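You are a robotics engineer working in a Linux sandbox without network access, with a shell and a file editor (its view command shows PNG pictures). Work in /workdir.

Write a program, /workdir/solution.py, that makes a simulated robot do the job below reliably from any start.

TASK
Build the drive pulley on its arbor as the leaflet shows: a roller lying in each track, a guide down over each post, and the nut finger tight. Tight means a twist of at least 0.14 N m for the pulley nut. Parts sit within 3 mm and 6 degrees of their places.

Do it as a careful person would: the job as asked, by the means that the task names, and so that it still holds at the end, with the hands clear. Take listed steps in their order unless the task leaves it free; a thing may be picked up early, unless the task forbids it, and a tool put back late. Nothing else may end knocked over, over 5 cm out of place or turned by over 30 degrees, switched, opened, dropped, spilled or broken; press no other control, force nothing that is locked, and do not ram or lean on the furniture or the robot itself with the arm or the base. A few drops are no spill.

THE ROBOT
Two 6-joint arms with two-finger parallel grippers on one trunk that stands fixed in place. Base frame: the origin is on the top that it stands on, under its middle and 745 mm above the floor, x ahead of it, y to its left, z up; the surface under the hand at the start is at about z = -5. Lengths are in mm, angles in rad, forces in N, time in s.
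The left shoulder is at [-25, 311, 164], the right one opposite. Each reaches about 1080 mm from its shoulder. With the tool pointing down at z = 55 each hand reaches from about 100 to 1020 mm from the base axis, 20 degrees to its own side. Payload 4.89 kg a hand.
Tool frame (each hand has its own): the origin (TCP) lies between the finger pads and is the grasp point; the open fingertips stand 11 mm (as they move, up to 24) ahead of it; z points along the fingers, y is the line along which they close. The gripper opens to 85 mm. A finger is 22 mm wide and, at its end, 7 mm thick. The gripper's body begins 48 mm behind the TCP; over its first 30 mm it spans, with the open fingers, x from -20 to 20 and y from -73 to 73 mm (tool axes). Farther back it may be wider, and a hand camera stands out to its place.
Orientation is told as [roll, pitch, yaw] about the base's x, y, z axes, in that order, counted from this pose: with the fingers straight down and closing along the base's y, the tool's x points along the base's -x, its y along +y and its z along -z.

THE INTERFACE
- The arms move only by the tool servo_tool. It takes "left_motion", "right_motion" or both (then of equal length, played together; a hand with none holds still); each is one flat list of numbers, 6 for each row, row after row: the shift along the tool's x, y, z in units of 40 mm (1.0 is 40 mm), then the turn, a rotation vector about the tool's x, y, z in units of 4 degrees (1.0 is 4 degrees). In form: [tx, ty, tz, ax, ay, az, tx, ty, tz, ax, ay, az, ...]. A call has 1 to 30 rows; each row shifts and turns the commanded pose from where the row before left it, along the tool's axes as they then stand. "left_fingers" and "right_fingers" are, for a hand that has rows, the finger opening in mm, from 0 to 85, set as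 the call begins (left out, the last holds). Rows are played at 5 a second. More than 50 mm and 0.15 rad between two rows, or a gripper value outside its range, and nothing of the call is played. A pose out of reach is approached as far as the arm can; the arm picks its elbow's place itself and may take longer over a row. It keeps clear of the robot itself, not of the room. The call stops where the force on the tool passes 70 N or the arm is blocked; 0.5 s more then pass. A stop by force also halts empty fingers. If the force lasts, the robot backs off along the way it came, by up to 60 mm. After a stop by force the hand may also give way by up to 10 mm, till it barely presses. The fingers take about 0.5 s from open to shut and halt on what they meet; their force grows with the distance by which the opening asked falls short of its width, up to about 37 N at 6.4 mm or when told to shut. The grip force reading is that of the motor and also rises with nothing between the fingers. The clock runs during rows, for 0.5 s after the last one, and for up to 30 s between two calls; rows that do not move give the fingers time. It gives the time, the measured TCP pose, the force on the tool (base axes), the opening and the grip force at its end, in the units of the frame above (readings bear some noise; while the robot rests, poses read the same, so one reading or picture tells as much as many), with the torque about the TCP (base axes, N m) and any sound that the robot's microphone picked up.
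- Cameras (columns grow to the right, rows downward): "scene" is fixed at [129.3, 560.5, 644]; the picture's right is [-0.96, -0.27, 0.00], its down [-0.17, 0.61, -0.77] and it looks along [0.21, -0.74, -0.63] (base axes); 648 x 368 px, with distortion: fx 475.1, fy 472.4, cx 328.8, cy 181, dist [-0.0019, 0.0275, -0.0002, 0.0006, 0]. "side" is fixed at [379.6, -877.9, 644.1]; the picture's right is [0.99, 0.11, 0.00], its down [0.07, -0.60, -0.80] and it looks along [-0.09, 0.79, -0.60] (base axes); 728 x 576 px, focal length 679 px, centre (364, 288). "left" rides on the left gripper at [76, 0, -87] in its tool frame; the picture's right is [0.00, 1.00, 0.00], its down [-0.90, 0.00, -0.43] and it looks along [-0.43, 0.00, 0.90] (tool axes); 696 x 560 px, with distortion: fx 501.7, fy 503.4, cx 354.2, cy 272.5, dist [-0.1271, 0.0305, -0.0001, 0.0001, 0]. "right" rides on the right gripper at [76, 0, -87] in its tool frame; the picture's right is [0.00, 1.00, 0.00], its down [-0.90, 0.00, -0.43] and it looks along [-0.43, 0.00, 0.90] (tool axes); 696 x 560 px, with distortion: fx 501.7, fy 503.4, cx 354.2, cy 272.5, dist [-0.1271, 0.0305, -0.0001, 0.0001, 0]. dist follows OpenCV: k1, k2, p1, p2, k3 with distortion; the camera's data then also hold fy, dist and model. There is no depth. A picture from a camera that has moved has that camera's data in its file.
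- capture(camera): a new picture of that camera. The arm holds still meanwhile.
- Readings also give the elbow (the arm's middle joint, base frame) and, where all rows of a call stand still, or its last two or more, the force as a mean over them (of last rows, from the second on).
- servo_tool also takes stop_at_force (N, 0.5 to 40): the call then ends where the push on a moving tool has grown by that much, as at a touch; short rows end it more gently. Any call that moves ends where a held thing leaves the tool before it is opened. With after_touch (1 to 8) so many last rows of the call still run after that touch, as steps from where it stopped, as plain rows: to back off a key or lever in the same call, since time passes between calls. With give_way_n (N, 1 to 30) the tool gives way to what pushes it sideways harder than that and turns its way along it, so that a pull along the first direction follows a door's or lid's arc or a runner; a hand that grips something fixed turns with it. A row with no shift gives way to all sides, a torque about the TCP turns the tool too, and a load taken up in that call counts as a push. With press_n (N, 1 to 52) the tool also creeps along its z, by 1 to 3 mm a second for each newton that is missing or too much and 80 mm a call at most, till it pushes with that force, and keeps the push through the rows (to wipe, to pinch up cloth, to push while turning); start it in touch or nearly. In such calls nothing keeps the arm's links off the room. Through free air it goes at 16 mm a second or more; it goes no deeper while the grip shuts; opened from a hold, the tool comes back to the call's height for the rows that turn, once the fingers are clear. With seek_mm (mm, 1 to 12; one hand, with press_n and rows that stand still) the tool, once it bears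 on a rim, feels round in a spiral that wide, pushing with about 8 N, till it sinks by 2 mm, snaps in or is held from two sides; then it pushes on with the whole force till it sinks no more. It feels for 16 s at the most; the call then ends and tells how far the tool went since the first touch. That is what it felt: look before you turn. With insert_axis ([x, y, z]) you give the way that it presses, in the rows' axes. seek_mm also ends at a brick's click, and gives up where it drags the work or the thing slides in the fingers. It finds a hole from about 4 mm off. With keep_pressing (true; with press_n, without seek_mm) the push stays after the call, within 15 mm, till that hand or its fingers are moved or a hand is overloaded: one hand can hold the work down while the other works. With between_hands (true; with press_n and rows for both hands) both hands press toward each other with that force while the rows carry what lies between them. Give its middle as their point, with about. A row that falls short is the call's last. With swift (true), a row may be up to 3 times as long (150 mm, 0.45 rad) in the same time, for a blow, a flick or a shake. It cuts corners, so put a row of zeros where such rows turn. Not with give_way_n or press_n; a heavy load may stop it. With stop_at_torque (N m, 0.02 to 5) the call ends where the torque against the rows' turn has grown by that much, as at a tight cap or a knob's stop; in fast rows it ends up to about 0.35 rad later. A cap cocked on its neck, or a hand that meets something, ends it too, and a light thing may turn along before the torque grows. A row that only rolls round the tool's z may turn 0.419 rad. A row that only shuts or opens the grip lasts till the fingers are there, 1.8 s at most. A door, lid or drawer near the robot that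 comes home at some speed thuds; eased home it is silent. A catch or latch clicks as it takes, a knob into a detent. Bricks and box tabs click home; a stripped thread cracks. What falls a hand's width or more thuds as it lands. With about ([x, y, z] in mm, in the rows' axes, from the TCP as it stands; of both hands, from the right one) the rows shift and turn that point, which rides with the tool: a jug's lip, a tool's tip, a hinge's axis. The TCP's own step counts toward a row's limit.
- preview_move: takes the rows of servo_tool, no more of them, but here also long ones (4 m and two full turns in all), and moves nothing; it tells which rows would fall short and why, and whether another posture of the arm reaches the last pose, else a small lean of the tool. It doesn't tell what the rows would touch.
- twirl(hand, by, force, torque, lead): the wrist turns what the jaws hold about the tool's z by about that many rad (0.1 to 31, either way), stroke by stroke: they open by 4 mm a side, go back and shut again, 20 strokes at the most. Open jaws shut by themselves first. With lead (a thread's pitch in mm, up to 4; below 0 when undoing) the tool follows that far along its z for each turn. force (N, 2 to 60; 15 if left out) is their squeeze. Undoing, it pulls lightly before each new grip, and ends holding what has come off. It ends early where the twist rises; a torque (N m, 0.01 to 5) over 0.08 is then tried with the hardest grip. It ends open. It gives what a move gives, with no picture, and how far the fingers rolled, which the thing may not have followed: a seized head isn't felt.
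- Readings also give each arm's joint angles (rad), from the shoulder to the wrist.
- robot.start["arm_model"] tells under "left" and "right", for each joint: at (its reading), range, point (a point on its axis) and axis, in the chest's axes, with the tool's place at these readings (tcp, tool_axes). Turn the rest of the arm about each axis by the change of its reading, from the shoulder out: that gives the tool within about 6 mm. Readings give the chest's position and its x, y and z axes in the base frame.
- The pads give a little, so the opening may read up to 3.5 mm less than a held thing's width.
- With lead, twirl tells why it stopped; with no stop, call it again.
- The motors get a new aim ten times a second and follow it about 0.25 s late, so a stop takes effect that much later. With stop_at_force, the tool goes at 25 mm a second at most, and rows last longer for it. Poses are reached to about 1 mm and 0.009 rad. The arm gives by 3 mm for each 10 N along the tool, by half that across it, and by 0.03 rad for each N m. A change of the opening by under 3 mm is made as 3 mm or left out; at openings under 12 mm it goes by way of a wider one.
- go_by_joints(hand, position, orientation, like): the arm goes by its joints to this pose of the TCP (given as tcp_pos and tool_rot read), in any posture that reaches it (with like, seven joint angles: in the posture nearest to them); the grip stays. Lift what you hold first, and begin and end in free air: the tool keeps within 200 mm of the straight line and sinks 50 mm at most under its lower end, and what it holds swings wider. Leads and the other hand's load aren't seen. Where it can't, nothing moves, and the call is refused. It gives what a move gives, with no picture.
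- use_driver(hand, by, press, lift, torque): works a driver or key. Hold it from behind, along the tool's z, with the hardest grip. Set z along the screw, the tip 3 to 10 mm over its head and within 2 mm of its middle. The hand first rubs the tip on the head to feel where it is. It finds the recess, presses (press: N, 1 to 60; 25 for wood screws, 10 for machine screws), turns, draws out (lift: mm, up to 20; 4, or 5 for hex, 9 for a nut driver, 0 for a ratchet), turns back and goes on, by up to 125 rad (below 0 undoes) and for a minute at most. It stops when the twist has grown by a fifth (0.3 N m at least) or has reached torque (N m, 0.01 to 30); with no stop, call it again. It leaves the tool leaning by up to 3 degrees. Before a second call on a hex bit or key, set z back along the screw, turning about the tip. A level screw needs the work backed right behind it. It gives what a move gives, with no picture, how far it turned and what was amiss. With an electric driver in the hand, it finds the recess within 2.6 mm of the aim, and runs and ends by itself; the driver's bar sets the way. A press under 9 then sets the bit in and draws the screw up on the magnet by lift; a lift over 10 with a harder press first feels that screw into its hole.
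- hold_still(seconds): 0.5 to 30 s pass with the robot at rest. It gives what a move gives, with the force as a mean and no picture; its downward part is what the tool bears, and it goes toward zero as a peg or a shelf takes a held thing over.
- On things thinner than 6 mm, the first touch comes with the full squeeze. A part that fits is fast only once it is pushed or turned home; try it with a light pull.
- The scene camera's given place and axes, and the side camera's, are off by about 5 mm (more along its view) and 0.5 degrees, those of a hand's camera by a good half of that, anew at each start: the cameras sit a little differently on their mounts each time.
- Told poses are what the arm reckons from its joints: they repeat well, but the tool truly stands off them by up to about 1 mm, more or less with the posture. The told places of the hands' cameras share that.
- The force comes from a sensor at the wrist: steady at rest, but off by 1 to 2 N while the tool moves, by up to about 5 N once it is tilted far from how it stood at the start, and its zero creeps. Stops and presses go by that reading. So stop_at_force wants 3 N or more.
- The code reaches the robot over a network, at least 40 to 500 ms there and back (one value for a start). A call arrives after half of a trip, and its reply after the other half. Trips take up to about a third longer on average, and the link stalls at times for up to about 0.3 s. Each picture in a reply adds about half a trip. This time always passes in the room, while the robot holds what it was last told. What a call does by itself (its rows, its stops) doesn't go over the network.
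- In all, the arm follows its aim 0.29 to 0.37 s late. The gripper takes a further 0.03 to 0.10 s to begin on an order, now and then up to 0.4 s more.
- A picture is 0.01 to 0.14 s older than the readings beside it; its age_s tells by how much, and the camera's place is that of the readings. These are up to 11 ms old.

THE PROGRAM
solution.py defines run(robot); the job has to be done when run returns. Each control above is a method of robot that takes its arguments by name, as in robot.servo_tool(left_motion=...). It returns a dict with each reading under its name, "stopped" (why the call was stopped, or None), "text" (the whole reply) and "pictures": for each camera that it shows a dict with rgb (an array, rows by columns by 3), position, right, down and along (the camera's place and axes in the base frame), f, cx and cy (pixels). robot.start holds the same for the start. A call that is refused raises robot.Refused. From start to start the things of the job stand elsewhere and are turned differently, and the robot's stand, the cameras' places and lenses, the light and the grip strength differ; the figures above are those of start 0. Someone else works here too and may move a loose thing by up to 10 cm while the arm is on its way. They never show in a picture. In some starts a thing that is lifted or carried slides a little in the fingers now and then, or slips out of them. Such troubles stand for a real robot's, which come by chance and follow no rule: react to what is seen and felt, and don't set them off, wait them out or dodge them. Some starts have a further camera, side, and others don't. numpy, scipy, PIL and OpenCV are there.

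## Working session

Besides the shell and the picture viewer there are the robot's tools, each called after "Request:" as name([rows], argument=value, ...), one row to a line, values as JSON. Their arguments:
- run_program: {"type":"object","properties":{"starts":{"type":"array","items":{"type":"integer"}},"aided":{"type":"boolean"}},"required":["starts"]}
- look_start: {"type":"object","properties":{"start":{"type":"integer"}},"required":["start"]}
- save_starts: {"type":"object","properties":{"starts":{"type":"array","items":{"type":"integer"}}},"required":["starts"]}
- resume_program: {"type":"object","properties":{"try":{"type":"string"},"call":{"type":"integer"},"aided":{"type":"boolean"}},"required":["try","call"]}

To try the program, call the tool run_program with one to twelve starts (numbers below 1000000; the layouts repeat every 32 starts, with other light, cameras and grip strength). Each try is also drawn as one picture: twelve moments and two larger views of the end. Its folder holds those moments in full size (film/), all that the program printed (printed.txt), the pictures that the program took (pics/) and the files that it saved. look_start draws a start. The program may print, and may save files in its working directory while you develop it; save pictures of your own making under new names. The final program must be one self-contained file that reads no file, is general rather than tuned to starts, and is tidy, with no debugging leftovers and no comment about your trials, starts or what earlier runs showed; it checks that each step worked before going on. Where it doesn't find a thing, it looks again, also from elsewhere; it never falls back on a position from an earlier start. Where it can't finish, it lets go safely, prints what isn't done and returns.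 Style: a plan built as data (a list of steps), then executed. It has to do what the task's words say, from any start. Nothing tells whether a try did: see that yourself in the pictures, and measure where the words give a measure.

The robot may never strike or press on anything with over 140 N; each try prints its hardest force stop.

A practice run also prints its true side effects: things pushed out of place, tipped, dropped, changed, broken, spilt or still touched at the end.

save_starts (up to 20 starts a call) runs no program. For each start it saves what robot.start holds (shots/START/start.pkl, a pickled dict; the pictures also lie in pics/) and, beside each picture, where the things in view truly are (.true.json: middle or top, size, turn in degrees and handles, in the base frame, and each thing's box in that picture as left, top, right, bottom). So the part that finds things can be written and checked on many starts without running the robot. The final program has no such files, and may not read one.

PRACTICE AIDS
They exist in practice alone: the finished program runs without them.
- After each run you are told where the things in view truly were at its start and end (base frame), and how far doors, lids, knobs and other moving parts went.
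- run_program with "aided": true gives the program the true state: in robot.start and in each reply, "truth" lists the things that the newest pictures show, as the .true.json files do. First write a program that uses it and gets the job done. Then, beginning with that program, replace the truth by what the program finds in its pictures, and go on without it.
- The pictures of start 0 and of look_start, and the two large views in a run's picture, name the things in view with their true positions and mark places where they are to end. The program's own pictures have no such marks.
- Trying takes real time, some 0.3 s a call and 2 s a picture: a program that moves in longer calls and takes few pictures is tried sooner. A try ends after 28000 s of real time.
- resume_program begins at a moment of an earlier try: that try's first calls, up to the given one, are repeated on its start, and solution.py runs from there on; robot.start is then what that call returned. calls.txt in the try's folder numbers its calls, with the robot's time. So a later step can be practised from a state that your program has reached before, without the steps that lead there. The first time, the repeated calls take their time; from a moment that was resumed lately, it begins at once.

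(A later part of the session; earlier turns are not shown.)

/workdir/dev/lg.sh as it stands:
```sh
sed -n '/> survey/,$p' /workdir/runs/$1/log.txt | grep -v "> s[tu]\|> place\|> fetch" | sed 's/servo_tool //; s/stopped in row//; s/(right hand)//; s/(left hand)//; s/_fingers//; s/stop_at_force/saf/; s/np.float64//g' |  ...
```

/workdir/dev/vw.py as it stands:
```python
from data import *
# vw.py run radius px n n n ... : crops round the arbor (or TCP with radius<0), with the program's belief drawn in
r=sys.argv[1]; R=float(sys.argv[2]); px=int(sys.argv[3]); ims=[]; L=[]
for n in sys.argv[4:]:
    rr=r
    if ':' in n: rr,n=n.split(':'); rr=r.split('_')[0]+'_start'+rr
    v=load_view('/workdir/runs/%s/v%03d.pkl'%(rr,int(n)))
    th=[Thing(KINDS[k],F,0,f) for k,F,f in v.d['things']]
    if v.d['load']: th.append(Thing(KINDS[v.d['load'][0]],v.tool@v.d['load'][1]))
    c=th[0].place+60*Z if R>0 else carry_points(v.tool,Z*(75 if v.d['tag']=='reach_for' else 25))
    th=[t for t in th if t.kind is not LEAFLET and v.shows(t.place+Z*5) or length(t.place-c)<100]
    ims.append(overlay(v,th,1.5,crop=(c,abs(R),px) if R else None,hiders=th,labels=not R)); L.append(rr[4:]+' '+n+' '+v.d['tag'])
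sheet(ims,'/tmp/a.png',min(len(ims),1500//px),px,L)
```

```bash
cd /workdir && for s in 0 3 4 5 6 7; do echo == $s; cat runs/023_start$s/printed.txt | cut -c1-150; done; ls runs/023_start6 | grep -v pkl; sh dev/lg.sh 023_start6 170 | sed -n '/#198/,/#300/p' | grep -v 'view\|preview'
```

```text
== 0
! #97 v28 reach_for: the steel bush is no longer as it was seen
! #103 v30 reach_for: the steel bush is no longer as it was seen
! #109 v32 reach_for: the steel bush is no longer as it was seen
! #115 v34 reach_for: the steel bush is no longer as it was seen
! #121 v36 reach_for: the steel bush is no longer as it was seen
! #127 v38 reach_for: the steel bush is no longer as it was seen
Could not put the bush on the spacer ring: the steel bush is no longer as it was seen.
cpu 43 views 38 calls 127
== 3
! #225 v51 fetch: stopped in row 7 (left hand): the arm was blocked (arm near the other arm); the commanded 
! #292 v60 place: the roller weight would not go down
! #450 v95 fetch: no roller weight was found within reach
! #573 v124 fetch: no roller weight was found within reach
! #696 v153 fetch: no roller weight was found within reach
! #816 v182 fetch: no roller weight was found within reach
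! #938 v211 fetch: no roller weight was found within reach
! #1065 v240 fetch: no roller weight was found within reach
Could not lay a roller in track 6: no roller weight was found within reach.
cpu 1820 views 240 calls 1065
== 4
! #103 v26 place: the black spacer ring would not go down
! #194 v45 reach_for: the roller weight is no longer as it was seen
! #200 v47 reach_for: the roller weight is no longer as it was seen
! #206 v49 reach_for: the roller weight is no longer as it was seen
! #212 v51 reach_for: the roller weight is no longer as it was seen
! #218 v53 reach_for: the roller weight is no longer as it was seen
! #224 v55 reach_for: the roller weight is no longer as it was seen
Could not lay a roller in track 1: the roller weight is no longer as it was seen.
cpu 122 views 55 calls 224
== 5
! #177 v41 place: the roller weight would not go down
! #241 v51 place: the roller weight would not go down
! #278 v56 place: the roller weight would not go down
! #315 v61 place: the roller weight would not go down
! #360 v70 place: stopped in row 5 (right hand): the held thing left the tool; the commanded pose is now the
! #560 v118 fetch: no roller weight was found within reach
! #690 v150 fetch: no roller weight was found within reach
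! #809 v182 fetch: no roller weight was found within reach
! #928 v214 fetch: no roller weight was found within reach
! #1047 v246 fetch: no roller weight was found within reach
! #1166 v278 fetch: no roller weight was found within reach
Could not lay a roller in track 6: no roller weight was found within reach.
cpu 654 views 278 calls 1166
== 6
! #88 v25 place: stopped in row 5 (right hand): the held thing left the tool; the commanded pose is now the
! #145 v36 place: the steel bush would not go down
! #179 v44 reach_for: the pulley half is no longer as it was seen
! #194 v48 take: stopped in row 4 (right hand): the held thing left the tool; the commanded pose is now the
! #253 v57 place: the roller weight would not go down
! #339 v72 place: the roller weight would not go down
! #375 v77 place: the roller weight would not go down
The pulley is built.
cpu 97 views 145 calls 672
== 7
! #15 v5 calibrate: the hand cameras could not be calibrated on the arbor
Could not calibrate the hand cameras: the hand cameras could not be calibrated on the arbor.
cpu 89 views 5 calls 15
calls.txt
film
film.png
log.txt
pics
printed.txt
solution.py
  #198 right 5 {'right': 85.0} [204.1, -66.1, 130.4] F [-0.7, -0.3, -0.5] o 84.7 t 336.6  
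  #201 right 5 {'right': 49.0} [198.6, -62.8, 78.1] F [-0.6, -0.3, 0.3] o 48.6 t 339.4  
 > reach_for cpu 0.4 pulley half [188.35 -92.95  -7.3 ] moved [0.12 0.01 0.08] [ 0. -0.  0.] foot 0.8 ('right', (0.1), 49, None)
  #204 right 3 {'right': 49.0} [195.4, -72.9, 60.6] F [-0.5, 0.1, 0.3] o 48.6 t 341.5  
  #205 right 10 {'saf': 5.0} [190.0, -87.2, 35.4] F [-0.3, -0.4, -0.1] o 48.6 t 344.4  
  #206 right 3 {'right': 28.0} [190.1, -87.7, 35.5] F [0.1, -1.1, 0.0] o 35.0 t 346.0  
  #208 right 3  [189.9, -88.0, 65.2] F [-0.4, -0.4, -3.8] o 35.0 t 347.6  
 > take cpu 0.0
  #210 right 10  [338.5, -58.8, 147.6] F [-0.4, 0.3, -3.4] o 35.0 t 350.6  
 > measure_hold cpu 0.1 [0.68 0.04 0.41] [ 0.  0. -0.]
 > measure_stack cpu 0.0 arbor [0.32 0.38 0.  ] -0.0 black spacer ring [0.32 0.38 0.  ] -0.0 steel bush [0.32 0.38 0.  ] -0.0
  #212 right 1  [339.6, -57.9, 145.6] F [-0.5, -0.1, -3.5] o 35.0 t 351.9  
  #213 right 30 {'saf': 5.0} [339.7, -57.6, 106.0] F [-0.3, -0.1, -3.2] o 35.0 t 358.7  
  #214 right 8 {'saf': 5.0} [339.2, -57.4, 100.6] F [-0.5, 0.4, -3.1] o 35.0 t 360.7  7 : TOUCH 
  #215 right 6 {'saf': 12} [339.6, -57.2, 96.3] F [-0.1, -0.1, -1.8] o 35.0 t 362.9  6 : TOUCH 
 > lower cpu 0.0 off goal [ 0.58  0.29 -1.67]
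  #216 right 3 {'right': 45.0} [339.6, -57.3, 96.3] F [-0.3, -0.2, 0.4] o 45.2 t 364.5  
  #217 right 7  [340.1, -57.4, 152.2] F [-0.4, 0.2, -0.1] o 45.2 t 366.7  
  #218 right 8 {'right': 28.0} [334.7, -61.7, 126.5] F [-0.2, -0.1, -0.7] o 28.1 t 369.1  
  #219 right 14 {'saf': 5.0} [334.6, -61.5, 104.1] F [-0.4, 0.0, -0.2] o 28.5 t 371.1  7 : TOUCH 
  #220 right 28 {'press_n': 38} [335.0, -61.7, 76.2] F [-8.3, -7.1, 37.1] o 27.4 t 377.6  
  #221 right 7  [333.8, -61.5, 110.7] F [-0.6, -0.3, -1.0] o 29.3 t 379.2  5 : the held thing left the tool 
  #222 right 4  [334.9, -61.5, 136.1] F [-0.4, -0.1, -1.0] o 29.3 t 380.8  
 > mount cpu 4.6 pulley half ==============================
  #225 right 9 {'right': 85.0} [117.0, -148.5, 139.1] F [-0.3, 0.3, -0.1] o 85.1 t 383.8  
  #228 right 8 {'right': 31.0} [101.1, -152.6, 74.2] F [-0.4, 0.0, 0.2] o 31.2 t 389.5  
 > reach_for cpu 0.5 roller weight [ 102.58 -174.92    1.82] moved [-0.14  0.06  0.3 ] [-0.9 -0.2 -0. ] foot -0.1 ('right', (1.2), 31, None)
  #231 right 3 {'right': 31.0} [101.4, -157.4, 55.2] F [-0.4, -0.4, 0.0] o 31.2 t 391.3  
  #232 right 10 {'saf': 5.0} [102.1, -165.0, 26.0] F [-0.7, -0.2, 0.1] o 31.2 t 394.2  
  #233 right 3 {'right': 10.0} [102.0, -165.0, 26.0] F [-0.7, -0.5, 0.5] o 16.7 t 395.8  
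  #235 right 3  [101.7, -164.9, 56.5] F [-0.3, 0.0, -0.4] o 16.7 t 397.4  
 > take cpu 0.0
  #237 right 18  [365.8, -55.2, 141.2] F [-0.3, 0.1, -1.0] o 16.7 t 402.1  
 > measure_hold cpu 0.0 [0.27 0.38 0.  ] [-0.   0.   0.4]
 > measure_stack cpu 0.1 arbor [-0.63  0.09  0.  ] 0.1 black spacer ring [-0.63  0.09  0.  ] 0.1 steel bush [-0.63  0.09  0.  ] 0.1 pulley half [-0.17  0.19  0.  ] -0.7
  #239 right 1  [366.1, -56.2, 137.9] F [0.0, -0.1, -0.6] o 16.7 t 403.4  
  #240 right 30 {'saf': 5.0} [365.3, -56.4, 98.7] F [-0.5, -0.5, -0.7] o 16.7 t 410.2  
  #241 right 20 {'saf': 5.0} [365.8, -55.6, 82.6] F [-0.2, 0.3, 0.7] o 16.7 t 413.9  15 : TOUCH 
  #242 right 10 {'saf': 9} [365.8, -55.7, 82.7] F [-1.0, 0.2, 1.0] o 16.7 t 415.5  5 : TOUCH 
  #243 right 3 {'press_n': 10, 'seek_mm': 3, 'insert_axis': [-5.421010862427522e-20, -0.004999979166692709, 0.9999875000260419]} [365.8, -56.4, 79.5] F [-3.8, 4.9, 6.6] o
  #244 right 5 {'saf': 5.0} [366.1, -57.4, 79.3] F [-1.0, 0.8, 0.1] o 16.7 t 434.1  3 : TOUCH 
  #245 right 7 {'saf': 9} [366.2, -57.8, 79.4] F [-0.6, 0.2, 0.5] o 16.7 t 435.5  4 : TOUCH 
  #246 right 3 {'press_n': 10, 'seek_mm': 3, 'insert_axis': [0.004999979166692709, 0.004999916667083332, 0.9999750002083327]} [365.0, -54.3, 78.2] F [-0.4, 0.0, 0.3] o 17
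  #247 right 4 {'saf': 5.0} [365.4, -55.2, 78.4] F [-0.4, 0.2, 0.3] o 17.1 t 451.7  3 : TOUCH 
  #248 right 6 {'saf': 9} [365.7, -55.2, 78.2] F [-0.2, -2.4, 0.3] o 17.1 t 453.1  4 : TOUCH 
  #249 right 3 {'press_n': 10, 'seek_mm': 3, 'insert_axis': [-0.0019999986666669333, 0.02099841453713475, 0.9997775085449064]} [365.2, -55.7, 78.1] F [-0.4, -0.3, 0.1] o 
  #250 right 4 {'saf': 5.0} [365.5, -56.1, 78.4] F [-0.2, 0.2, 0.8] o 17.1 t 465.6  3 : TOUCH 
  #251 right 6 {'saf': 9} [365.7, -56.3, 78.9] F [-0.3, -1.9, -0.1] o 17.1 t 467.0  4 : TOUCH 
  #252 right 3 {'press_n': 10, 'seek_mm': 3, 'insert_axis': [0.0019999986666669333, -0.004999969166737708, 0.9999855000517083]} [365.8, -56.7, 79.4] F [-0.4, -1.1, 0.7] o
 > lower cpu 0.1 off goal [ 0.05 -0.8   4.79]
  #253 right 7  [365.4, -56.7, 141.3] F [-0.5, -0.3, -1.2] o 17.1 t 475.1  
! #253 v57 place: the roller weight would not go down
  #255 right 12  [401.1, 229.1, 52.1] F [-0.4, -0.4, -0.5] o 17.1 t 478.4  
 > measure_hold cpu 0.0 [ 0.13 -0.27 -0.  ] [ 0.   0.  -3.2]
  #257 right 1  [401.0, 228.8, 41.6] F [-0.4, -0.4, -0.6] o 17.1 t 479.7  
  #258 right 8 {'saf': 4.0} [401.3, 229.2, 28.9] F [-0.6, 0.1, -0.3] o 17.1 t 481.9  8 : TOUCH 
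  #259 right 3 {'right': 28.7} [401.3, 229.2, 28.9] F [-0.7, 0.1, -0.5] o 28.9 t 483.5  
  #260 right 6  [401.5, 229.4, 79.2] F [-0.2, -0.2, -0.7] o 28.9 t 485.5  
 > set_down cpu 0.1
  #262 right 7 {'right': 85.0} [425.7, 243.1, 142.0] F [-0.3, 0.2, -0.3] o 85.1 t 487.8  
  #265 right 7 {'right': 31.0} [389.5, 216.8, 78.1] F [-0.7, -0.3, -0.2] o 31.2 t 491.2  
 > reach_for cpu 0.5 roller weight [391.94 219.59   3.04] moved [0.13 0.01 1.11] [-1.1  1.3  0.1] foot 1.2 ('right', (0.1), 31, None)
  #268 right 3 {'right': 31.0} [390.8, 218.2, 59.0] F [0.1, -0.3, -0.5] o 31.2 t 493.1  
  #269 right 10 {'saf': 5.0} [390.0, 217.2, 29.1] F [-0.4, 0.3, -0.2] o 31.2 t 495.9  
  #270 right 3 {'right': 10.0} [389.9, 218.2, 29.2] F [-0.6, 0.0, -0.2] o 16.7 t 497.6  
  #272 right 4  [390.0, 218.1, 59.2] F [-0.4, -0.2, -1.2] o 16.7 t 499.4  
 > take cpu 0.0
  #274 right 12  [358.5, -56.2, 141.3] F [-0.4, 0.0, -0.9] o 16.7 t 502.8  
 > measure_hold cpu 0.0 [0.04 0.   0.  ] [-0.  -0.  -0.4]
 > measure_stack cpu 0.1 arbor [ 0.07 -0.25  0.  ] -0.0 black spacer ring [ 0.07 -0.25  0.  ] -0.0 steel bush [ 0.07 -0.25  0.  ] -0.0 pulley half [-0.03 -0.38  0.  ] -1.
  #276 right 1  [358.3, -57.4, 138.4] F [-0.4, 0.1, -0.7] o 16.7 t 504.1  
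  #277 right 30 {'saf': 5.0} [358.9, -57.3, 98.7] F [-0.5, -0.2, -0.3] o 16.7 t 510.9  
  #278 right 20 {'saf': 5.0} [359.0, -57.6, 77.2] F [-0.5, -0.2, -0.2] o 16.7 t 515.5  20 : TOUCH 
  #279 right 5 {'saf': 9} [359.1, -57.5, 77.1] F [-0.4, -0.3, 0.3] o 16.7 t 517.0  4 : TOUCH 
  #280 right 3 {'press_n': 10, 'seek_mm': 3, 'insert_axis': [0.0019999986666669337, 2.710505431213761e-20, 0.9999980000006666]} [360.7, -56.5, 75.8] F [-1.6, -0.8, 2.3] o
  #281 right 2 {'saf': 5.0} [360.7, -56.6, 76.0] F [0.1, -0.2, 0.7] o 17.1 t 529.5  2 : TOUCH 
  #282 right 5 {'saf': 9} [360.4, -56.7, 76.1] F [-0.8, 0.0, 0.4] o 17.1 t 531.1  5 : TOUCH 
 > lower cpu 0.0 off goal [1.31 0.98 1.36]
  #283 right 3 {'right': 19.5} [360.4, -56.7, 76.1] F [-0.7, -0.1, -0.1] o 20.1 t 533.1  
  #284 right 8  [360.4, -56.6, 145.3] F [-0.6, 0.2, -0.7] o 20.1 t 535.6  
 > mount cpu 4.9 roller weight ==============================
  #287 right 11 {'right': 85.0} [579.8, -243.3, 140.2] F [-0.5, 0.5, -0.8] o 85.1 t 538.9  
  #290 right 13 {'right': 31.0} [551.0, -230.0, 77.5] F [-0.3, -0.3, -0.1] o 31.2 t 543.9  
 > reach_for cpu 0.5 roller weight [ 551.78 -226.85    2.26] moved [ 0.31 -0.15  0.86] [-14.7   2.2  -0.1] foot 0.4 ('right', (0.4), 31, None)
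  #293 right 4 {'right': 31.0} [553.2, -215.2, 57.7] F [-0.5, -0.2, 0.7] o 31.2 t 546.0  
  #294 right 11 {'saf': 5.0} [552.5, -223.4, 28.7] F [-0.4, -0.3, 0.1] o 31.2 t 549.0  
  #295 right 3 {'right': 10.0} [552.5, -223.4, 28.7] F [-0.5, -0.3, 0.4] o 16.7 t 550.6  
  #297 right 4  [552.6, -223.3, 58.6] F [-0.3, 0.0, -0.1] o 16.7 t 552.4  
 > take cpu 0.0
  #299 right 26  [344.7, -32.3, 140.6] F [-0.5, -0.4, -0.5] o 16.7 t 558.6  
 > measure_hold cpu 0.0 [-1.57 -0.01  0.  ] [ 0.  -0.   0.2]
 > measure_stack cpu 0.1 arbor [ 0.54 -0.32  0.  ] -0.0 black spacer ring [ 0.54 -0.32  0.  ] -0.0 steel bush [ 0.54 -0.32  0.  ] -0.0 pulley half [0.5  0.34 0.  ] -0.3 r
  #301 right 1  [344.8, -33.2, 138.6] F [-0.3, -0.4, -0.5] o 16.7 t 559.9  
  #302 right 30 {'saf': 5.0} [345.8, -33.3, 98.6] F [-0.9, -0.5, -0.2] o 16.7 t 566.9  
  #303 right 20 {'saf': 5.0} [345.4, -33.7, 80.6] F [-0.2, -0.5, -0.4] o 16.7 t 571.0  17 : TOUCH 
  #304 right 8 {'saf': 9} [345.6, -33.4, 80.0] F [-0.3, -1.1, -0.2] o 16.7 t 572.6  5 : TOUCH 
  #305 right 3 {'press_n': 10, 'seek_mm': 3, 'insert_axis': [-0.002999995500002025, 0.0019999896666796834, 0.9999935000130418]} [346.1, -33.2, 74.6] F [-0.3, -1.3, 0.6] o
  #306 right 2 {'saf': 5.0} [346.1, -33.3, 74.6] F [-1.2, -2.1, 2.3] o 16.7 t 580.8  
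 > lower cpu 0.0 off goal [ 0.73 -0.18 -0.54]
  #307 right 3 {'right': 19.5} [346.6, -34.0, 73.9] F [0.2, -3.6, 3.2] o 19.8 t 582.2  
  #308 right 8  [346.3, -33.1, 144.4] F [-0.7, -0.4, -0.7] o 20.1 t 584.6  
 > mount cpu 1.8 roller weight ==============================
  #311 right 8 {'right': 85.0} [265.8, 121.8, 138.7] F [-0.6, -0.8, 0.7] o 85.1 t 587.4  
  #314 right 14 {'right': 31.0} [261.4, 91.1, 77.3] F [-0.5, -0.3, -0.2] o 31.2 t 592.4  
 > reach_for cpu 0.6 roller weight [264.67  89.88   2.51] moved [0.   0.15 1.1 ] [0.1 0.4 0.2] foot 0.6 ('right', (0.4), 31, None)
  #317 right 3 {'right': 31.0} [262.3, 90.3, 58.1] F [-0.9, -0.6, -0.1] o 31.2 t 594.3  
  #318 right 10 {'saf': 5.0} [261.4, 90.6, 28.5] F [-0.7, -0.3, -0.3] o 31.2 t 597.1  
  #319 right 3 {'right': 10.0} [261.6, 90.8, 28.7] F [-0.2, -0.4, -0.2] o 16.7 t 598.7  
  #321 right 4  [261.4, 90.7, 58.1] F [-0.7, -0.5, -0.7] o 16.7 t 600.5  
 > take cpu 0.0
  #323 right 9  [314.5, -36.6, 141.8] F [-0.2, -0.3, -0.9] o 16.7 t 603.3  
 > measure_hold cpu 0.0 [-0.72  0.04  0.  ] [ 0.  -0.   0.3]
 > measure_stack cpu 0.1 arbor [-0.02 -0.02  0.  ] 0.0 black spacer ring [-0.02 -0.02  0.  ] 0.0 steel bush [-0.02 -0.02  0.  ] 0.0 pulley half [-0.49 -0.    0.  ] -1.6 r
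  #325 right 1  [315.5, -36.3, 138.2] F [-0.5, -0.3, -0.1] o 16.7 t 604.6  
  #326 right 30 {'saf': 5.0} [315.5, -36.1, 98.6] F [-0.7, -0.6, -0.7] o 16.7 t 611.4  
  #327 right 20 {'saf': 5.0} [315.3, -36.0, 82.4] F [0.1, -0.3, -0.3] o 16.7 t 615.2  16 : TOUCH 
  #328 right 9 {'saf': 9} [315.8, -36.2, 82.6] F [0.0, 1.5, 0.8] o 16.7 t 616.7  4 : TOUCH 
  #329 right 3 {'press_n': 10, 'seek_mm': 3, 'insert_axis': [-0.0, -0.004999979166692708, 0.9999875000260416]} [315.6, -36.2, 80.3] F [0.0, -0.9, 0.7] o 16.7 t 627.0  3 :
  #330 right 6 {'saf': 5.0} [316.3, -36.1, 80.5] F [0.5, -0.6, 0.1] o 16.7 t 628.3  4 : TOUCH 
  #331 right 8 {'saf': 9} [315.9, -36.1, 80.2] F [0.7, -0.6, 0.1] o 16.7 t 629.9  5 : TOUCH 
  #332 right 3 {'press_n': 10, 'seek_mm': 3, 'insert_axis': [-0.0, 0.002999995500002025, 0.9999955000033749]} [316.4, -37.3, 80.3] F [-0.9, 0.6, -0.4] o 16.7 t 635.4  3 :
  #333 right 6 {'saf': 5.0} [316.4, -36.5, 80.0] F [-0.5, -0.3, 0.1] o 16.7 t 636.9  4 : TOUCH 
  #334 right 8 {'saf': 9} [316.7, -36.6, 80.3] F [-0.6, 3.1, -0.1] o 16.7 t 638.4  4 : TOUCH 
  #335 right 3 {'press_n': 10, 'seek_mm': 3, 'insert_axis': [0.004999979166692707, -0.004999916667083331, 0.9999750002083326]} [316.4, -37.9, 80.4] F [-3.9, 14.7, 5.3] o 
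  #336 right 6 {'saf': 5.0} [316.0, -37.5, 80.3] F [-0.4, 0.1, 0.4] o 17.1 t 657.1  4 : TOUCH 
  #337 right 8 {'saf': 9} [315.9, -37.3, 79.8] F [-0.9, 0.2, -0.3] o 17.1 t 658.5  4 : TOUCH 
  #338 right 3 {'press_n': 10, 'seek_mm': 3, 'insert_axis': [0.0029999955000020247, -2.168404344971009e-19, 0.9999955000033748]} [313.9, -38.4, 74.7] F [0.2, 0.3, 0.9] o 
< truncated lines 193-297 >
...0.2, 0.3, -0.5] o 84.7 t 909.4  
  #463 right 12 {'right': 31.0} [459.7, 5.3, 77.5] F [-0.2, -0.4, -0.4] o 30.8 t 914.1  
 > reach_for cpu 0.5 roller weight [462.63   6.2    3.22] moved [ 0.08 -0.12  1.32] [ 0.5 -1.1  0.3] foot 1.4 ('right', (0.3), 31, None)
  #466 right 3 {'right': 31.0} [459.0, 4.4, 59.2] F [0.0, -0.4, -0.5] o 30.8 t 916.0  
  #467 right 10 {'saf': 5.0} [458.7, 4.9, 29.1] F [0.1, -0.5, -0.5] o 30.8 t 918.8  
  #468 right 3 {'right': 10.0} [458.7, 4.9, 29.1] F [0.1, -0.9, -0.3] o 16.7 t 920.4  
  #470 right 3  [458.5, 4.7, 59.3] F [0.0, -0.5, -1.1] o 16.7 t 922.0  
 > take cpu 0.0
  #472 right 10  [321.8, -91.2, 141.6] F [0.4, -0.4, -0.5] o 16.7 t 925.1  
 > measure_hold cpu 0.0 [-0.18 -0.    0.  ] [ 0.  -0.   1.1]
 > measure_stack cpu 0.1 arbor [-0.3   0.28  0.  ] 0.0 black spacer ring [-0.3   0.28  0.  ] 0.0 steel bush [-0.3   0.28  0.  ] 0.0 pulley half [-0.52 -0.22  0.  ] 2.2 ro
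  #474 right 1  [323.0, -92.3, 138.2] F [0.5, -0.3, -0.8] o 16.7 t 926.5  
  #475 right 30 {'saf': 5.0} [322.9, -91.8, 98.0] F [0.2, -1.0, -0.9] o 16.7 t 933.3  
  #476 right 20 {'saf': 5.0} [322.8, -91.5, 73.1] F [0.1, -0.7, -0.5] o 16.7 t 938.1  
 > lower cpu 0.0 off goal [ 0.39  0.45 -1.54]
  #477 right 3 {'right': 19.5} [322.7, -91.5, 73.1] F [0.1, -0.7, 0.0] o 20.1 t 939.5  
  #478 right 8  [322.2, -91.9, 144.9] F [0.1, -0.8, -1.1] o 20.1 t 941.9  {'heard': 'thud, thud'}
 > mount cpu 4.9 roller weight ==============================
  #481 right 8 {'right': 85.0} [350.1, 92.9, 137.8] F [-0.3, -1.0, 0.5] o 84.7 t 944.7  
  #484 right 7 {'right': 85.0} [350.5, 22.3, 136.7] F [-0.2, -0.5, -0.7] o 84.7 t 948.5  
  #487 right 7 {'right': 85.0} [413.7, 46.7, 140.2] F [0.0, -0.7, 0.5] o 84.7 t 953.5  
  #490 right 9 {'right': 31.0} [411.6, 17.5, 77.2] F [0.1, -0.5, -0.4] o 31.2 t 958.2  
 > reach_for cpu 0.6 roller weight [413.46  15.07   2.8 ] moved [-0.16 -0.05  1.25] [-1.8 -1.4 -0.3] foot 0.9 ('right', (0.3), 31, None)
  #493 right 3 {'right': 31.0} [409.9, 18.9, 58.5] F [0.1, -0.8, -0.5] o 31.2 t 960.2  
  #494 right 10 {'saf': 5.0} [411.2, 18.5, 28.8] F [0.0, -0.6, -0.4] o 31.2 t 963.0  
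  #495 right 3 {'right': 10.0} [411.2, 18.5, 28.8] F [0.1, -0.7, -0.2] o 16.7 t 964.6  
  #497 right 3  [410.7, 17.8, 58.8] F [0.0, -0.6, -0.9] o 16.7 t 966.2  
 > take cpu 0.0
  #499 right 9  [349.7, -81.8, 141.4] F [0.0, -0.4, -1.2] o 16.7 t 969.1  
 > measure_hold cpu 0.0 [-0.17  0.21 -0.  ] [0.  0.  0.1]
 > measure_stack cpu 0.1 arbor [ 0.13 -0.2   0.  ] -0.1 black spacer ring [ 0.13 -0.2   0.  ] -0.1 steel bush [ 0.13 -0.2   0.  ] -0.1 pulley half [-0.31 -0.01  0.  ] -0.
  #501 right 1  [349.4, -81.9, 138.2] F [-0.1, -0.4, -0.8] o 16.7 t 970.4  
  #502 right 30 {'saf': 5.0} [350.0, -81.6, 98.7] F [-0.2, -0.2, -0.7] o 16.7 t 977.2  
  #503 right 20 {'saf': 5.0} [350.1, -81.7, 72.9] F [0.0, -0.5, -0.9] o 16.7 t 982.0  
 > lower cpu 0.0 off goal [ 0.28  0.13 -1.91]
  #504 right 3 {'right': 19.5} [350.1, -81.7, 72.9] F [-0.2, -0.7, -0.6] o 20.1 t 983.4  
  #505 right 8  [349.9, -81.8, 145.4] F [0.1, -0.5, -0.9] o 20.1 t 985.9  
 > mount cpu 6.1 roller weight ==============================
  #508 right 13 {'right': 85.0} [240.9, 257.6, 131.9] F [-0.4, -0.8, -0.8] o 85.1 t 989.6  
  #511 right 8 {'right': 40.6} [272.7, 256.7, 70.9] F [-0.3, -0.3, -0.7] o 41.0 t 993.6  
 > reach_for cpu 0.3 ramp plate [272.73 256.94  -7.59] moved [ 0.04 -0.03  0.03] [0. 0. 0.] foot 0.5 ('right', (0.1), 40.6, None)
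  #514 right 3 {'right': 40.6} [272.6, 256.6, 50.5] F [-0.3, -0.6, -0.1] o 41.0 t 995.6  
  #515 right 10 {'saf': 5.0} [273.1, 256.6, 20.6] F [-0.2, -0.3, -0.5] o 41.0 t 998.4  
  #516 right 3 {'right': 19.6} [273.0, 256.5, 20.6] F [-0.4, -0.8, 0.0] o 27.0 t 1000.7  
  #518 right 3  [272.9, 256.5, 51.1] F [0.0, -0.4, -2.1] o 27.0 t 1002.4  
 > take cpu 0.0
  #520 right 18  [334.4, -62.2, 133.3] F [-0.3, 0.0, -2.1] o 27.0 t 1007.0  
 > measure_hold cpu 0.1 [-0.03  0.47 -0.  ] [-0.  -0.   0.1]
 > measure_stack cpu 0.1 arbor [-0.36 -0.4   0.  ] -0.0 black spacer ring [-0.36 -0.4   0.  ] -0.0 steel bush [-0.36 -0.4   0.  ] -0.0 pulley half [0.14 0.02 0.  ] 0.5 ro
  #522 right 1  [334.3, -63.0, 130.6] F [0.0, -0.5, -2.2] o 27.0 t 1008.4  
  #523 right 30 {'saf': 5.0} [334.2, -62.4, 90.5] F [-0.1, -0.7, -2.1] o 27.0 t 1015.2  
  #524 right 4 {'saf': 5.0} [334.0, -62.5, 85.8] F [0.2, -0.5, -2.0] o 27.0 t 1016.8  
 > lower cpu 0.0 off goal [-0.07  0.2  -2.06]
  #525 right 3 {'right': 37.0} [334.0, -62.5, 85.7] F [0.1, -0.3, -0.2] o 37.2 t 1018.4  
  #526 right 6  [334.0, -62.6, 138.0] F [-0.1, -0.6, -0.9] o 37.2 t 1020.4  
 > mount cpu 2.1 ramp plate ==============================
  #529 right 9 {'right': 85.0} [163.9, -213.9, 139.9] F [0.2, -0.4, 0.2] o 85.1 t 1023.5  
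  #532 right 6 {'right': 30.0} [152.9, -219.8, 68.3] F [-0.1, -0.5, 0.6] o 30.4 t 1028.0  
 > reach_for cpu 0.4 nylon guide [ 163.67 -245.29    1.81] moved [0.14 0.16 1.01] [ 0.2  0.2 -0.1] foot 1.4 ('right', (12.4), 30, array([-0., -0., -1.]))
  #535 right 3 {'right': 30.0} [156.3, -226.3, 50.5] F [-0.3, -0.5, 0.4] o 30.4 t 1029.9  
  #536 right 10 {'saf': 5.0} [160.1, -236.6, 22.9] F [-0.5, -0.7, 0.1] o 30.4 t 1032.7  
  #537 right 3 {'right': 9.0} [160.1, -236.6, 22.8] F [-0.4, -0.5, 0.2] o 16.0 t 1034.4  
  #539 right 3  [160.0, -236.8, 52.8] F [-0.6, -0.4, -0.8] o 16.0 t 1036.0  
 > take cpu 0.0
  #541 right 14  [208.5, 134.7, 45.8] F [0.0, -0.6, 0.1] o 16.0 t 1039.8  
 > measure_hold cpu 0.0 [0.21 0.15 0.09] [ 0.1  0.  -0.3]
  #543 right 1  [208.4, 134.9, 36.2] F [0.0, -0.1, 0.6] o 16.0 t 1041.0  
  #544 right 8 {'saf': 4.0} [208.4, 135.5, 22.9] F [0.3, -0.5, 1.0] o 16.0 t 1043.2  8 : TOUCH 
  #545 right 3 {'right': 28.0} [208.4, 135.5, 22.9] F [0.7, -0.3, 0.4] o 28.5 t 1044.8  
  #546 right 6  [216.0, 152.6, 69.6] F [0.2, -0.4, -0.2] o 28.5 t 1046.8  
 > set_down cpu 0.1
  #548 right 5 {'right': 85.0} [219.9, 153.6, 140.5] F [0.2, -0.8, 0.4] o 85.1 t 1048.8  
  #551 right 15 {'right': 34.0} [205.3, 126.9, 76.7] F [0.1, -0.3, -0.4] o 33.8 t 1054.3  
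 > reach_for cpu 0.4 nylon guide [204.79 126.56   0.96] moved [-0.15 -0.11  0.11] [ 0.3  0.3 -0.1] foot 0.6 ('right', (0.4), 34, None)
  #554 right 3 {'right': 34.0} [205.3, 126.6, 57.1] F [-0.1, -0.3, -0.2] o 33.8 t 1056.2  
  #555 right 10 {'saf': 5.0} [204.9, 126.7, 26.9] F [0.1, -0.3, -0.1] o 33.8 t 1059.1  
  #556 right 3 {'right': 13.0} [204.9, 126.7, 27.0] F [0.1, -0.2, -0.3] o 20.1 t 1060.7  
  #558 right 3  [204.7, 126.4, 57.0] F [-0.1, -0.4, -0.7] o 20.1 t 1062.3  
 > take cpu 0.0
  #560 right 13  [372.7, -76.8, 139.2] F [0.0, -0.1, -0.7] o 20.1 t 1065.9  
 > measure_hold cpu 0.1 [-0.07  0.14 -0.  ] [-0.   0.  -0.3]
 > measure_stack cpu 0.2 arbor [-0.02  0.51  0.  ] -0.1 black spacer ring [-0.02  0.51  0.  ] -0.1 steel bush [-0.02  0.51  0.  ] -0.1 pulley half [-0.32 -0.01  0.  ] 0.1
  #562 right 1  [372.6, -76.9, 137.4] F [0.1, -0.6, -0.4] o 20.1 t 1067.3  
  #563 right 30 {'saf': 5.0} [372.0, -76.7, 97.4] F [-0.1, -0.2, -0.7] o 20.1 t 1074.2  
  #564 right 9 {'saf': 5.0} [372.3, -76.6, 86.3] F [-0.3, -0.5, -0.3] o 20.1 t 1076.8  
 > lower cpu 0.0 off goal [ 0.16  0.17 -1.71]
  #565 right 3 {'right': 30.1} [372.3, -76.6, 86.3] F [0.0, 0.0, -0.3] o 30.0 t 1078.4  
  #566 right 7  [371.8, -76.8, 143.0] F [-0.4, -0.6, -0.9] o 30.0 t 1080.6  
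 > mount cpu 4.7 nylon guide ==============================
  #569 right 7 {'right': 85.0} [498.4, -102.5, 139.4] F [0.1, 0.3, -0.6] o 84.7 t 1083.2  
  #572 right 10 {'right': 34.0} [470.5, -85.5, 76.8] F [0.1, -0.8, -0.7] o 33.8 t 1087.7  
 > reach_for cpu 0.3 nylon guide [470.71 -85.42   1.27] moved [ 0.05 -0.13  0.28] [-0.3 -0.8 -0.1] foot 0.9 ('right', (0.2), 34, None)
  #575 right 3 {'right': 34.0} [470.5, -85.6, 56.8] F [-0.1, -0.5, -0.4] o 33.8 t 1089.6  
  #576 right 10 {'saf': 5.0} [470.9, -85.4, 27.4] F [-0.3, -0.6, -0.4] o 33.8 t 1092.4  
  #577 right 3 {'right': 13.0} [471.0, -85.4, 27.5] F [-0.3, -0.3, -0.1] o 20.1 t 1094.0  
  #579 right 3  [471.0, -85.3, 57.7] F [0.1, -0.2, -0.6] o 20.1 t 1095.7  
 > take cpu 0.0
  #581 right 16  [326.8, -20.9, 139.3] F [0.0, -0.6, -0.4] o 20.1 t 1099.9  
 > measure_hold cpu 0.0 [-0.34 -0.25 -0.  ] [-0.  -0.  -0.3]
 > measure_stack cpu 0.1 arbor [ 0.39 -0.42  0.  ] 0.2 black spacer ring [ 0.39 -0.42  0.  ] 0.2 steel bush [ 0.39 -0.42  0.  ] 0.2 pulley half [ 0.   -0.19  0.  ] -0.5 r
  #583 right 1  [326.6, -21.0, 137.3] F [0.2, 0.0, -0.2] o 20.1 t 1101.3  
  #584 right 30 {'saf': 5.0} [327.9, -20.6, 98.3] F [-0.5, -0.4, -0.4] o 20.1 t 1108.1  
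  #585 right 9 {'saf': 5.0} [327.4, -20.6, 86.6] F [0.2, -0.3, -0.2] o 20.1 t 1110.7  
 > lower cpu 0.0 off goal [-0.2   0.39 -1.6 ]
  #586 right 3 {'right': 30.1} [327.4, -20.6, 86.5] F [0.1, -0.7, -0.2] o 30.0 t 1112.3  
  #587 right 7  [327.4, -20.5, 143.8] F [0.1, -0.3, -0.5] o 30.0 t 1114.5  
 > mount cpu 1.9 nylon guide ==============================
  #590 right 7 {'right': 85.0} [372.3, 99.5, 139.2] F [-0.5, -0.1, -1.6] o 85.1 t 1117.1  
  #593 right 30 {'right': 34.0} [373.2, 123.3, 90.4] F [-0.2, -0.7, -0.8] o 33.8 t 1125.4  
  #594 right 11 {'right': 34.0} [372.3, 131.8, 76.6] F [-0.3, -0.6, -0.5] o 33.8 t 1128.4  
 > reach_for cpu 0.4 nylon guide [372.51 131.41   0.86] moved [-0.02 -0.15  0.11] [-0.4  0.5  0.2] foot 0.5 ('right', (1.2), 34, None)
  #597 right 3 {'right': 34.0} [372.4, 131.7, 56.5] F [0.0, -0.6, -0.3] o 33.8 t 1130.3  
  #598 right 10 {'saf': 5.0} [372.5, 131.8, 26.7] F [0.0, -0.4, -0.2] o 33.8 t 1133.2  
  #599 right 3 {'right': 13.0} [372.5, 131.9, 26.8] F [-0.3, -0.3, -0.7] o 20.1 t 1134.8  
  #601 right 3  [372.0, 131.7, 56.2] F [-0.1, -0.5, -0.9] o 20.1 t 1136.4  
 > take cpu 0.0
  #603 right 26  [301.5, -87.8, 139.5] F [0.1, -0.2, -0.5] o 20.1 t 1142.7  
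 > measure_hold cpu 0.0 [-0.5   0.25  0.  ] [-0.  -0.  -0.1]
 > measure_stack cpu 0.2 arbor [0.09 0.23 0.  ] -0.1 black spacer ring [0.09 0.23 0.  ] -0.1 steel bush [0.09 0.23 0.  ] -0.1 pulley half [ 0.17 -0.34  0.  ] -2.6 roller 
  #605 right 1  [300.2, -87.1, 136.8] F [-0.2, -0.4, -0.8] o 20.1 t 1144.1  
  #606 right 30 {'saf': 5.0} [300.1, -87.2, 97.4] F [-0.2, -0.7, -0.7] o 20.1 t 1150.9  
  #607 right 9 {'saf': 5.0} [300.3, -87.2, 86.3] F [-0.3, -0.4, -0.6] o 20.1 t 1153.5  
 > lower cpu 0.0 off goal [ 0.51  0.05 -1.61]
  #608 right 3 {'right': 30.1} [300.2, -87.2, 86.2] F [-0.3, -0.2, -0.4] o 30.0 t 1155.1  
  #609 right 7  [299.9, -87.4, 143.4] F [0.0, -0.2, -0.9] o 30.0 t 1157.3  
 > mount cpu 1.9 nylon guide ==============================
  #612 right 9 {'right': 85.0} [472.2, -238.3, 145.8] F [0.1, 0.2, -0.3] o 85.1 t 1160.3  
  #615 right 7 {'right': 42.0} [443.8, -238.6, 77.6] F [0.3, -0.3, -0.2] o 42.6 t 1164.0  
 > reach_for cpu 0.3 pulley washer [ 443.78 -238.31   11.7 ] moved [-0.01 -0.08  4.16] [0.  0.  2.1] foot 18.6 ('right', (0.1), 42, None)
  #618 right 3 {'right': 42.0} [444.2, -238.1, 61.6] F [-0.2, 0.1, -0.3] o 42.6 t 1166.0  
  #619 right 10 {'saf': 5.0} [444.2, -238.3, 31.6] F [0.1, -0.5, -0.5] o 42.6 t 1168.8  
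  #620 right 3 {'right': 21.0} [444.2, -238.3, 31.7] F [-0.1, -0.4, -0.3] o 27.7 t 1170.4  
  #622 right 4  [443.9, -238.1, 61.4] F [-0.2, -0.5, -0.5] o 27.7 t 1172.2  
 > take cpu 0.0
  #624 right 18  [334.6, -61.7, 126.0] F [0.3, 0.0, -0.4] o 27.7 t 1177.0  
 > measure_hold cpu 0.0 [-0.53  0.24 -0.  ] [ 0.  -0.   0.3]
 > measure_stack cpu 0.1 arbor [-0.11 -0.03  0.  ] 0.0 black spacer ring [-0.11 -0.03  0.  ] 0.0 steel bush [-0.11 -0.03  0.  ] 0.0 pulley half [-0.66 -0.15  0.  ] 0.7 ro
  #626 right 1  [333.7, -62.0, 122.9] F [0.0, 0.0, -0.2] o 27.7 t 1178.4  
  #627 right 24 {'saf': 5.0} [334.5, -62.0, 91.7] F [0.4, 1.0, 1.1] o 27.7 t 1184.0  
 > lower cpu 0.0 off goal [ 0.42  0.12 -1.47]
  #628 right 3 {'right': 37.7} [334.6, -61.9, 90.6] F [0.1, 0.3, -0.2] o 37.6 t 1185.6  
  #629 right 5  [334.4, -62.1, 130.2] F [-0.2, 0.0, -0.8] o 37.6 t 1187.4  
 > mount cpu 2.1 pulley washer ==============================
  #632 right 8 {'right': 85.0} [336.9, 114.6, 136.7] F [0.0, -0.2, -0.2] o 84.7 t 1190.4  
  #635 right 13 {'right': 33.0} [298.0, 143.7, 60.5] F [-0.8, -0.3, 0.8] o 32.7 t 1199.8  
 > reach_for cpu 4.9 pulley nut [310.77  99.57  -0.09] moved [-0.07  0.37  0.9 ] [ 0.3 -0.3  1.1] foot 2.0 ('right', (16.7), 33, array([-0., -0., -1.]))
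  #638 right 3 {'right': 33.0} [300.1, 132.2, 45.9] F [-0.6, 0.1, 0.6] o 32.7 t 1201.7  
  #639 right 10 {'saf': 5.0} [305.9, 115.3, 21.7] F [-1.0, -0.2, 0.3] o 32.7 t 1204.5  
  #640 right 3 {'right': 12.0} [305.8, 115.3, 21.6] F [-0.9, -0.3, 0.9] o 18.6 t 1206.1  
  #642 right 3  [305.7, 115.6, 51.2] F [-0.6, -0.3, 0.5] o 18.6 t 1207.8  
 > take cpu 0.0
  #644 right 8  [292.8, 188.4, 44.3] F [-0.3, -0.1, 0.5] o 18.6 t 1210.3  
 > measure_hold cpu 0.0 [ 0.19 -0.04  0.14] [ 0.4 -0.  -0.6]
  #646 right 1  [293.2, 188.4, 34.7] F [-0.4, -0.1, 0.9] o 18.6 t 1211.6  
  #647 right 8 {'saf': 4.0} [293.6, 188.6, 21.7] F [-0.4, 0.0, 2.2] o 18.6 t 1213.7  8 : TOUCH 
  #648 right 3 {'right': 30.6} [293.6, 188.6, 21.7] F [-0.4, 0.0, 1.1] o 31.2 t 1215.3  
  #649 right 6  [304.3, 216.0, 61.6] F [-0.4, -0.2, 0.5] o 31.2 t 1217.3  
 > set_down cpu 0.1
  #651 right 5 {'right': 85.0} [303.2, 200.5, 139.0] F [-0.1, 0.0, 0.2] o 84.7 t 1219.3  
  #654 right 7 {'right': 33.0} [286.9, 173.7, 70.6] F [-0.3, -0.4, 0.0] o 33.1 t 1222.8  
 > reach_for cpu 0.4 pulley nut [286.75 173.09  -0.81] moved [ 0.14 -0.35  0.09] [0.  0.1 0.4] foot 1.3 ('right', (0.1), 33, None)
  #657 right 3 {'right': 33.0} [286.6, 173.7, 50.4] F [-0.2, -0.3, -0.5] o 33.1 t 1224.7  
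  #658 right 10 {'saf': 5.0} [286.7, 173.3, 20.4] F [-0.1, -0.6, -0.5] o 33.1 t 1227.6  
  #659 right 3 {'right': 12.0} [286.7, 173.4, 20.5] F [-0.1, -0.7, 0.1] o 18.6 t 1229.2  
  #661 right 3  [286.6, 173.2, 51.0] F [-0.1, -0.2, -0.6] o 18.6 t 1230.8  
 > take cpu 0.0
  #663 right 17  [334.5, -61.7, 132.4] F [-0.2, -0.1, -0.6] o 18.6 t 1235.2  
 > measure_hold cpu 0.0 [-1.54 -0.05 -0.  ] [0.  0.  0.6]
 > measure_stack cpu 0.1 arbor [ 0.   -0.29  0.  ] -0.0 black spacer ring [ 0.   -0.29  0.  ] -0.0 steel bush [ 0.   -0.29  0.  ] -0.0 pulley half [ 0.22 -0.4   0.  ] 0.1
  #665 right 1  [333.4, -62.5, 130.0] F [-0.1, -0.2, -0.5] o 18.6 t 1236.6  
  #666 right 13 {'saf': 5.0} [333.4, -62.7, 114.8] F [0.0, -0.1, 0.0] o 18.6 t 1240.0  13 : TOUCH 
 > lower cpu 0.0 off goal [0.21 0.19 0.02]
  #667 twirl right 0 {'by': 30, 'torque': 0.25, 'lead': 1.75} [334.5, -61.7, 109.3] F [-0.3, 0.0, 0.4] o 29.3 t 1302.5  {'fingers rolled': 18.5, 'strokes': 7}
  #668 twirl right 0 {'by': 30, 'torque': 0.25, 'lead': 1.75} [334.2, -62.1, 105.6] F [0.0, -0.4, -0.1] o 29.3 t 1363.7  {'fingers rolled': 15.708, 'strokes': 6}
  #669 twirl right 0 {'by': 30, 'torque': 0.25, 'lead': 1.75} [334.2, -62.3, 100.8] F [0.0, -0.3, 0.0] o 29.3 t 1429.6 the twist at the wrist rose to the torque asked for
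  #670 right 3 {'right': 28.6} [334.2, -62.3, 100.7] F [-0.2, -0.1, -0.1] o 29.3 t 1431.0  
  #671 right 5  [334.2, -62.4, 136.3] F [-0.3, -0.1, -0.5] o 29.3 t 1432.9  
 > mount cpu 7.7 pulley nut ==============================
The pulley is built.
```

```bash
cd /workdir/dev && grep 'view' ../runs/023_start6/log.txt | sed -n '50,100p' | awk '{printf "%s:%s ", $2, $4}'; python vw.py 023_start6 75 370 52 53 57 62 63 68 72 77 82 83 88 93
```

```text
49:fetch 50:reach_for 51:take 52:measure_hold 53:place 54:fetch 55:reach_for 56:take 57:measure_hold 58:measure_hold 59:fetch 60:reach_for 61:take 62:measure_hold 63:place 64:fetch 65:reach_for 66:take 67:measure_hold 68:place 69:fetch 70:reach_for 71:take 72:measure_hold 73:measure_hold 74:fetch 75:reach_for 76:take 77:measure_hold 78:measure_hold 79:fetch 80:reach_for 81:take 82:measure_hold 83:place 84:fetch 85:fetch 86:reach_for 87:take 88:measure_hold 89:fetch 90:reach_for 91:take 92:measure_hold 93:place 94:fetch 95:fetch 96:fetch 97:reach_for 98:take 99:measure_hold 
```

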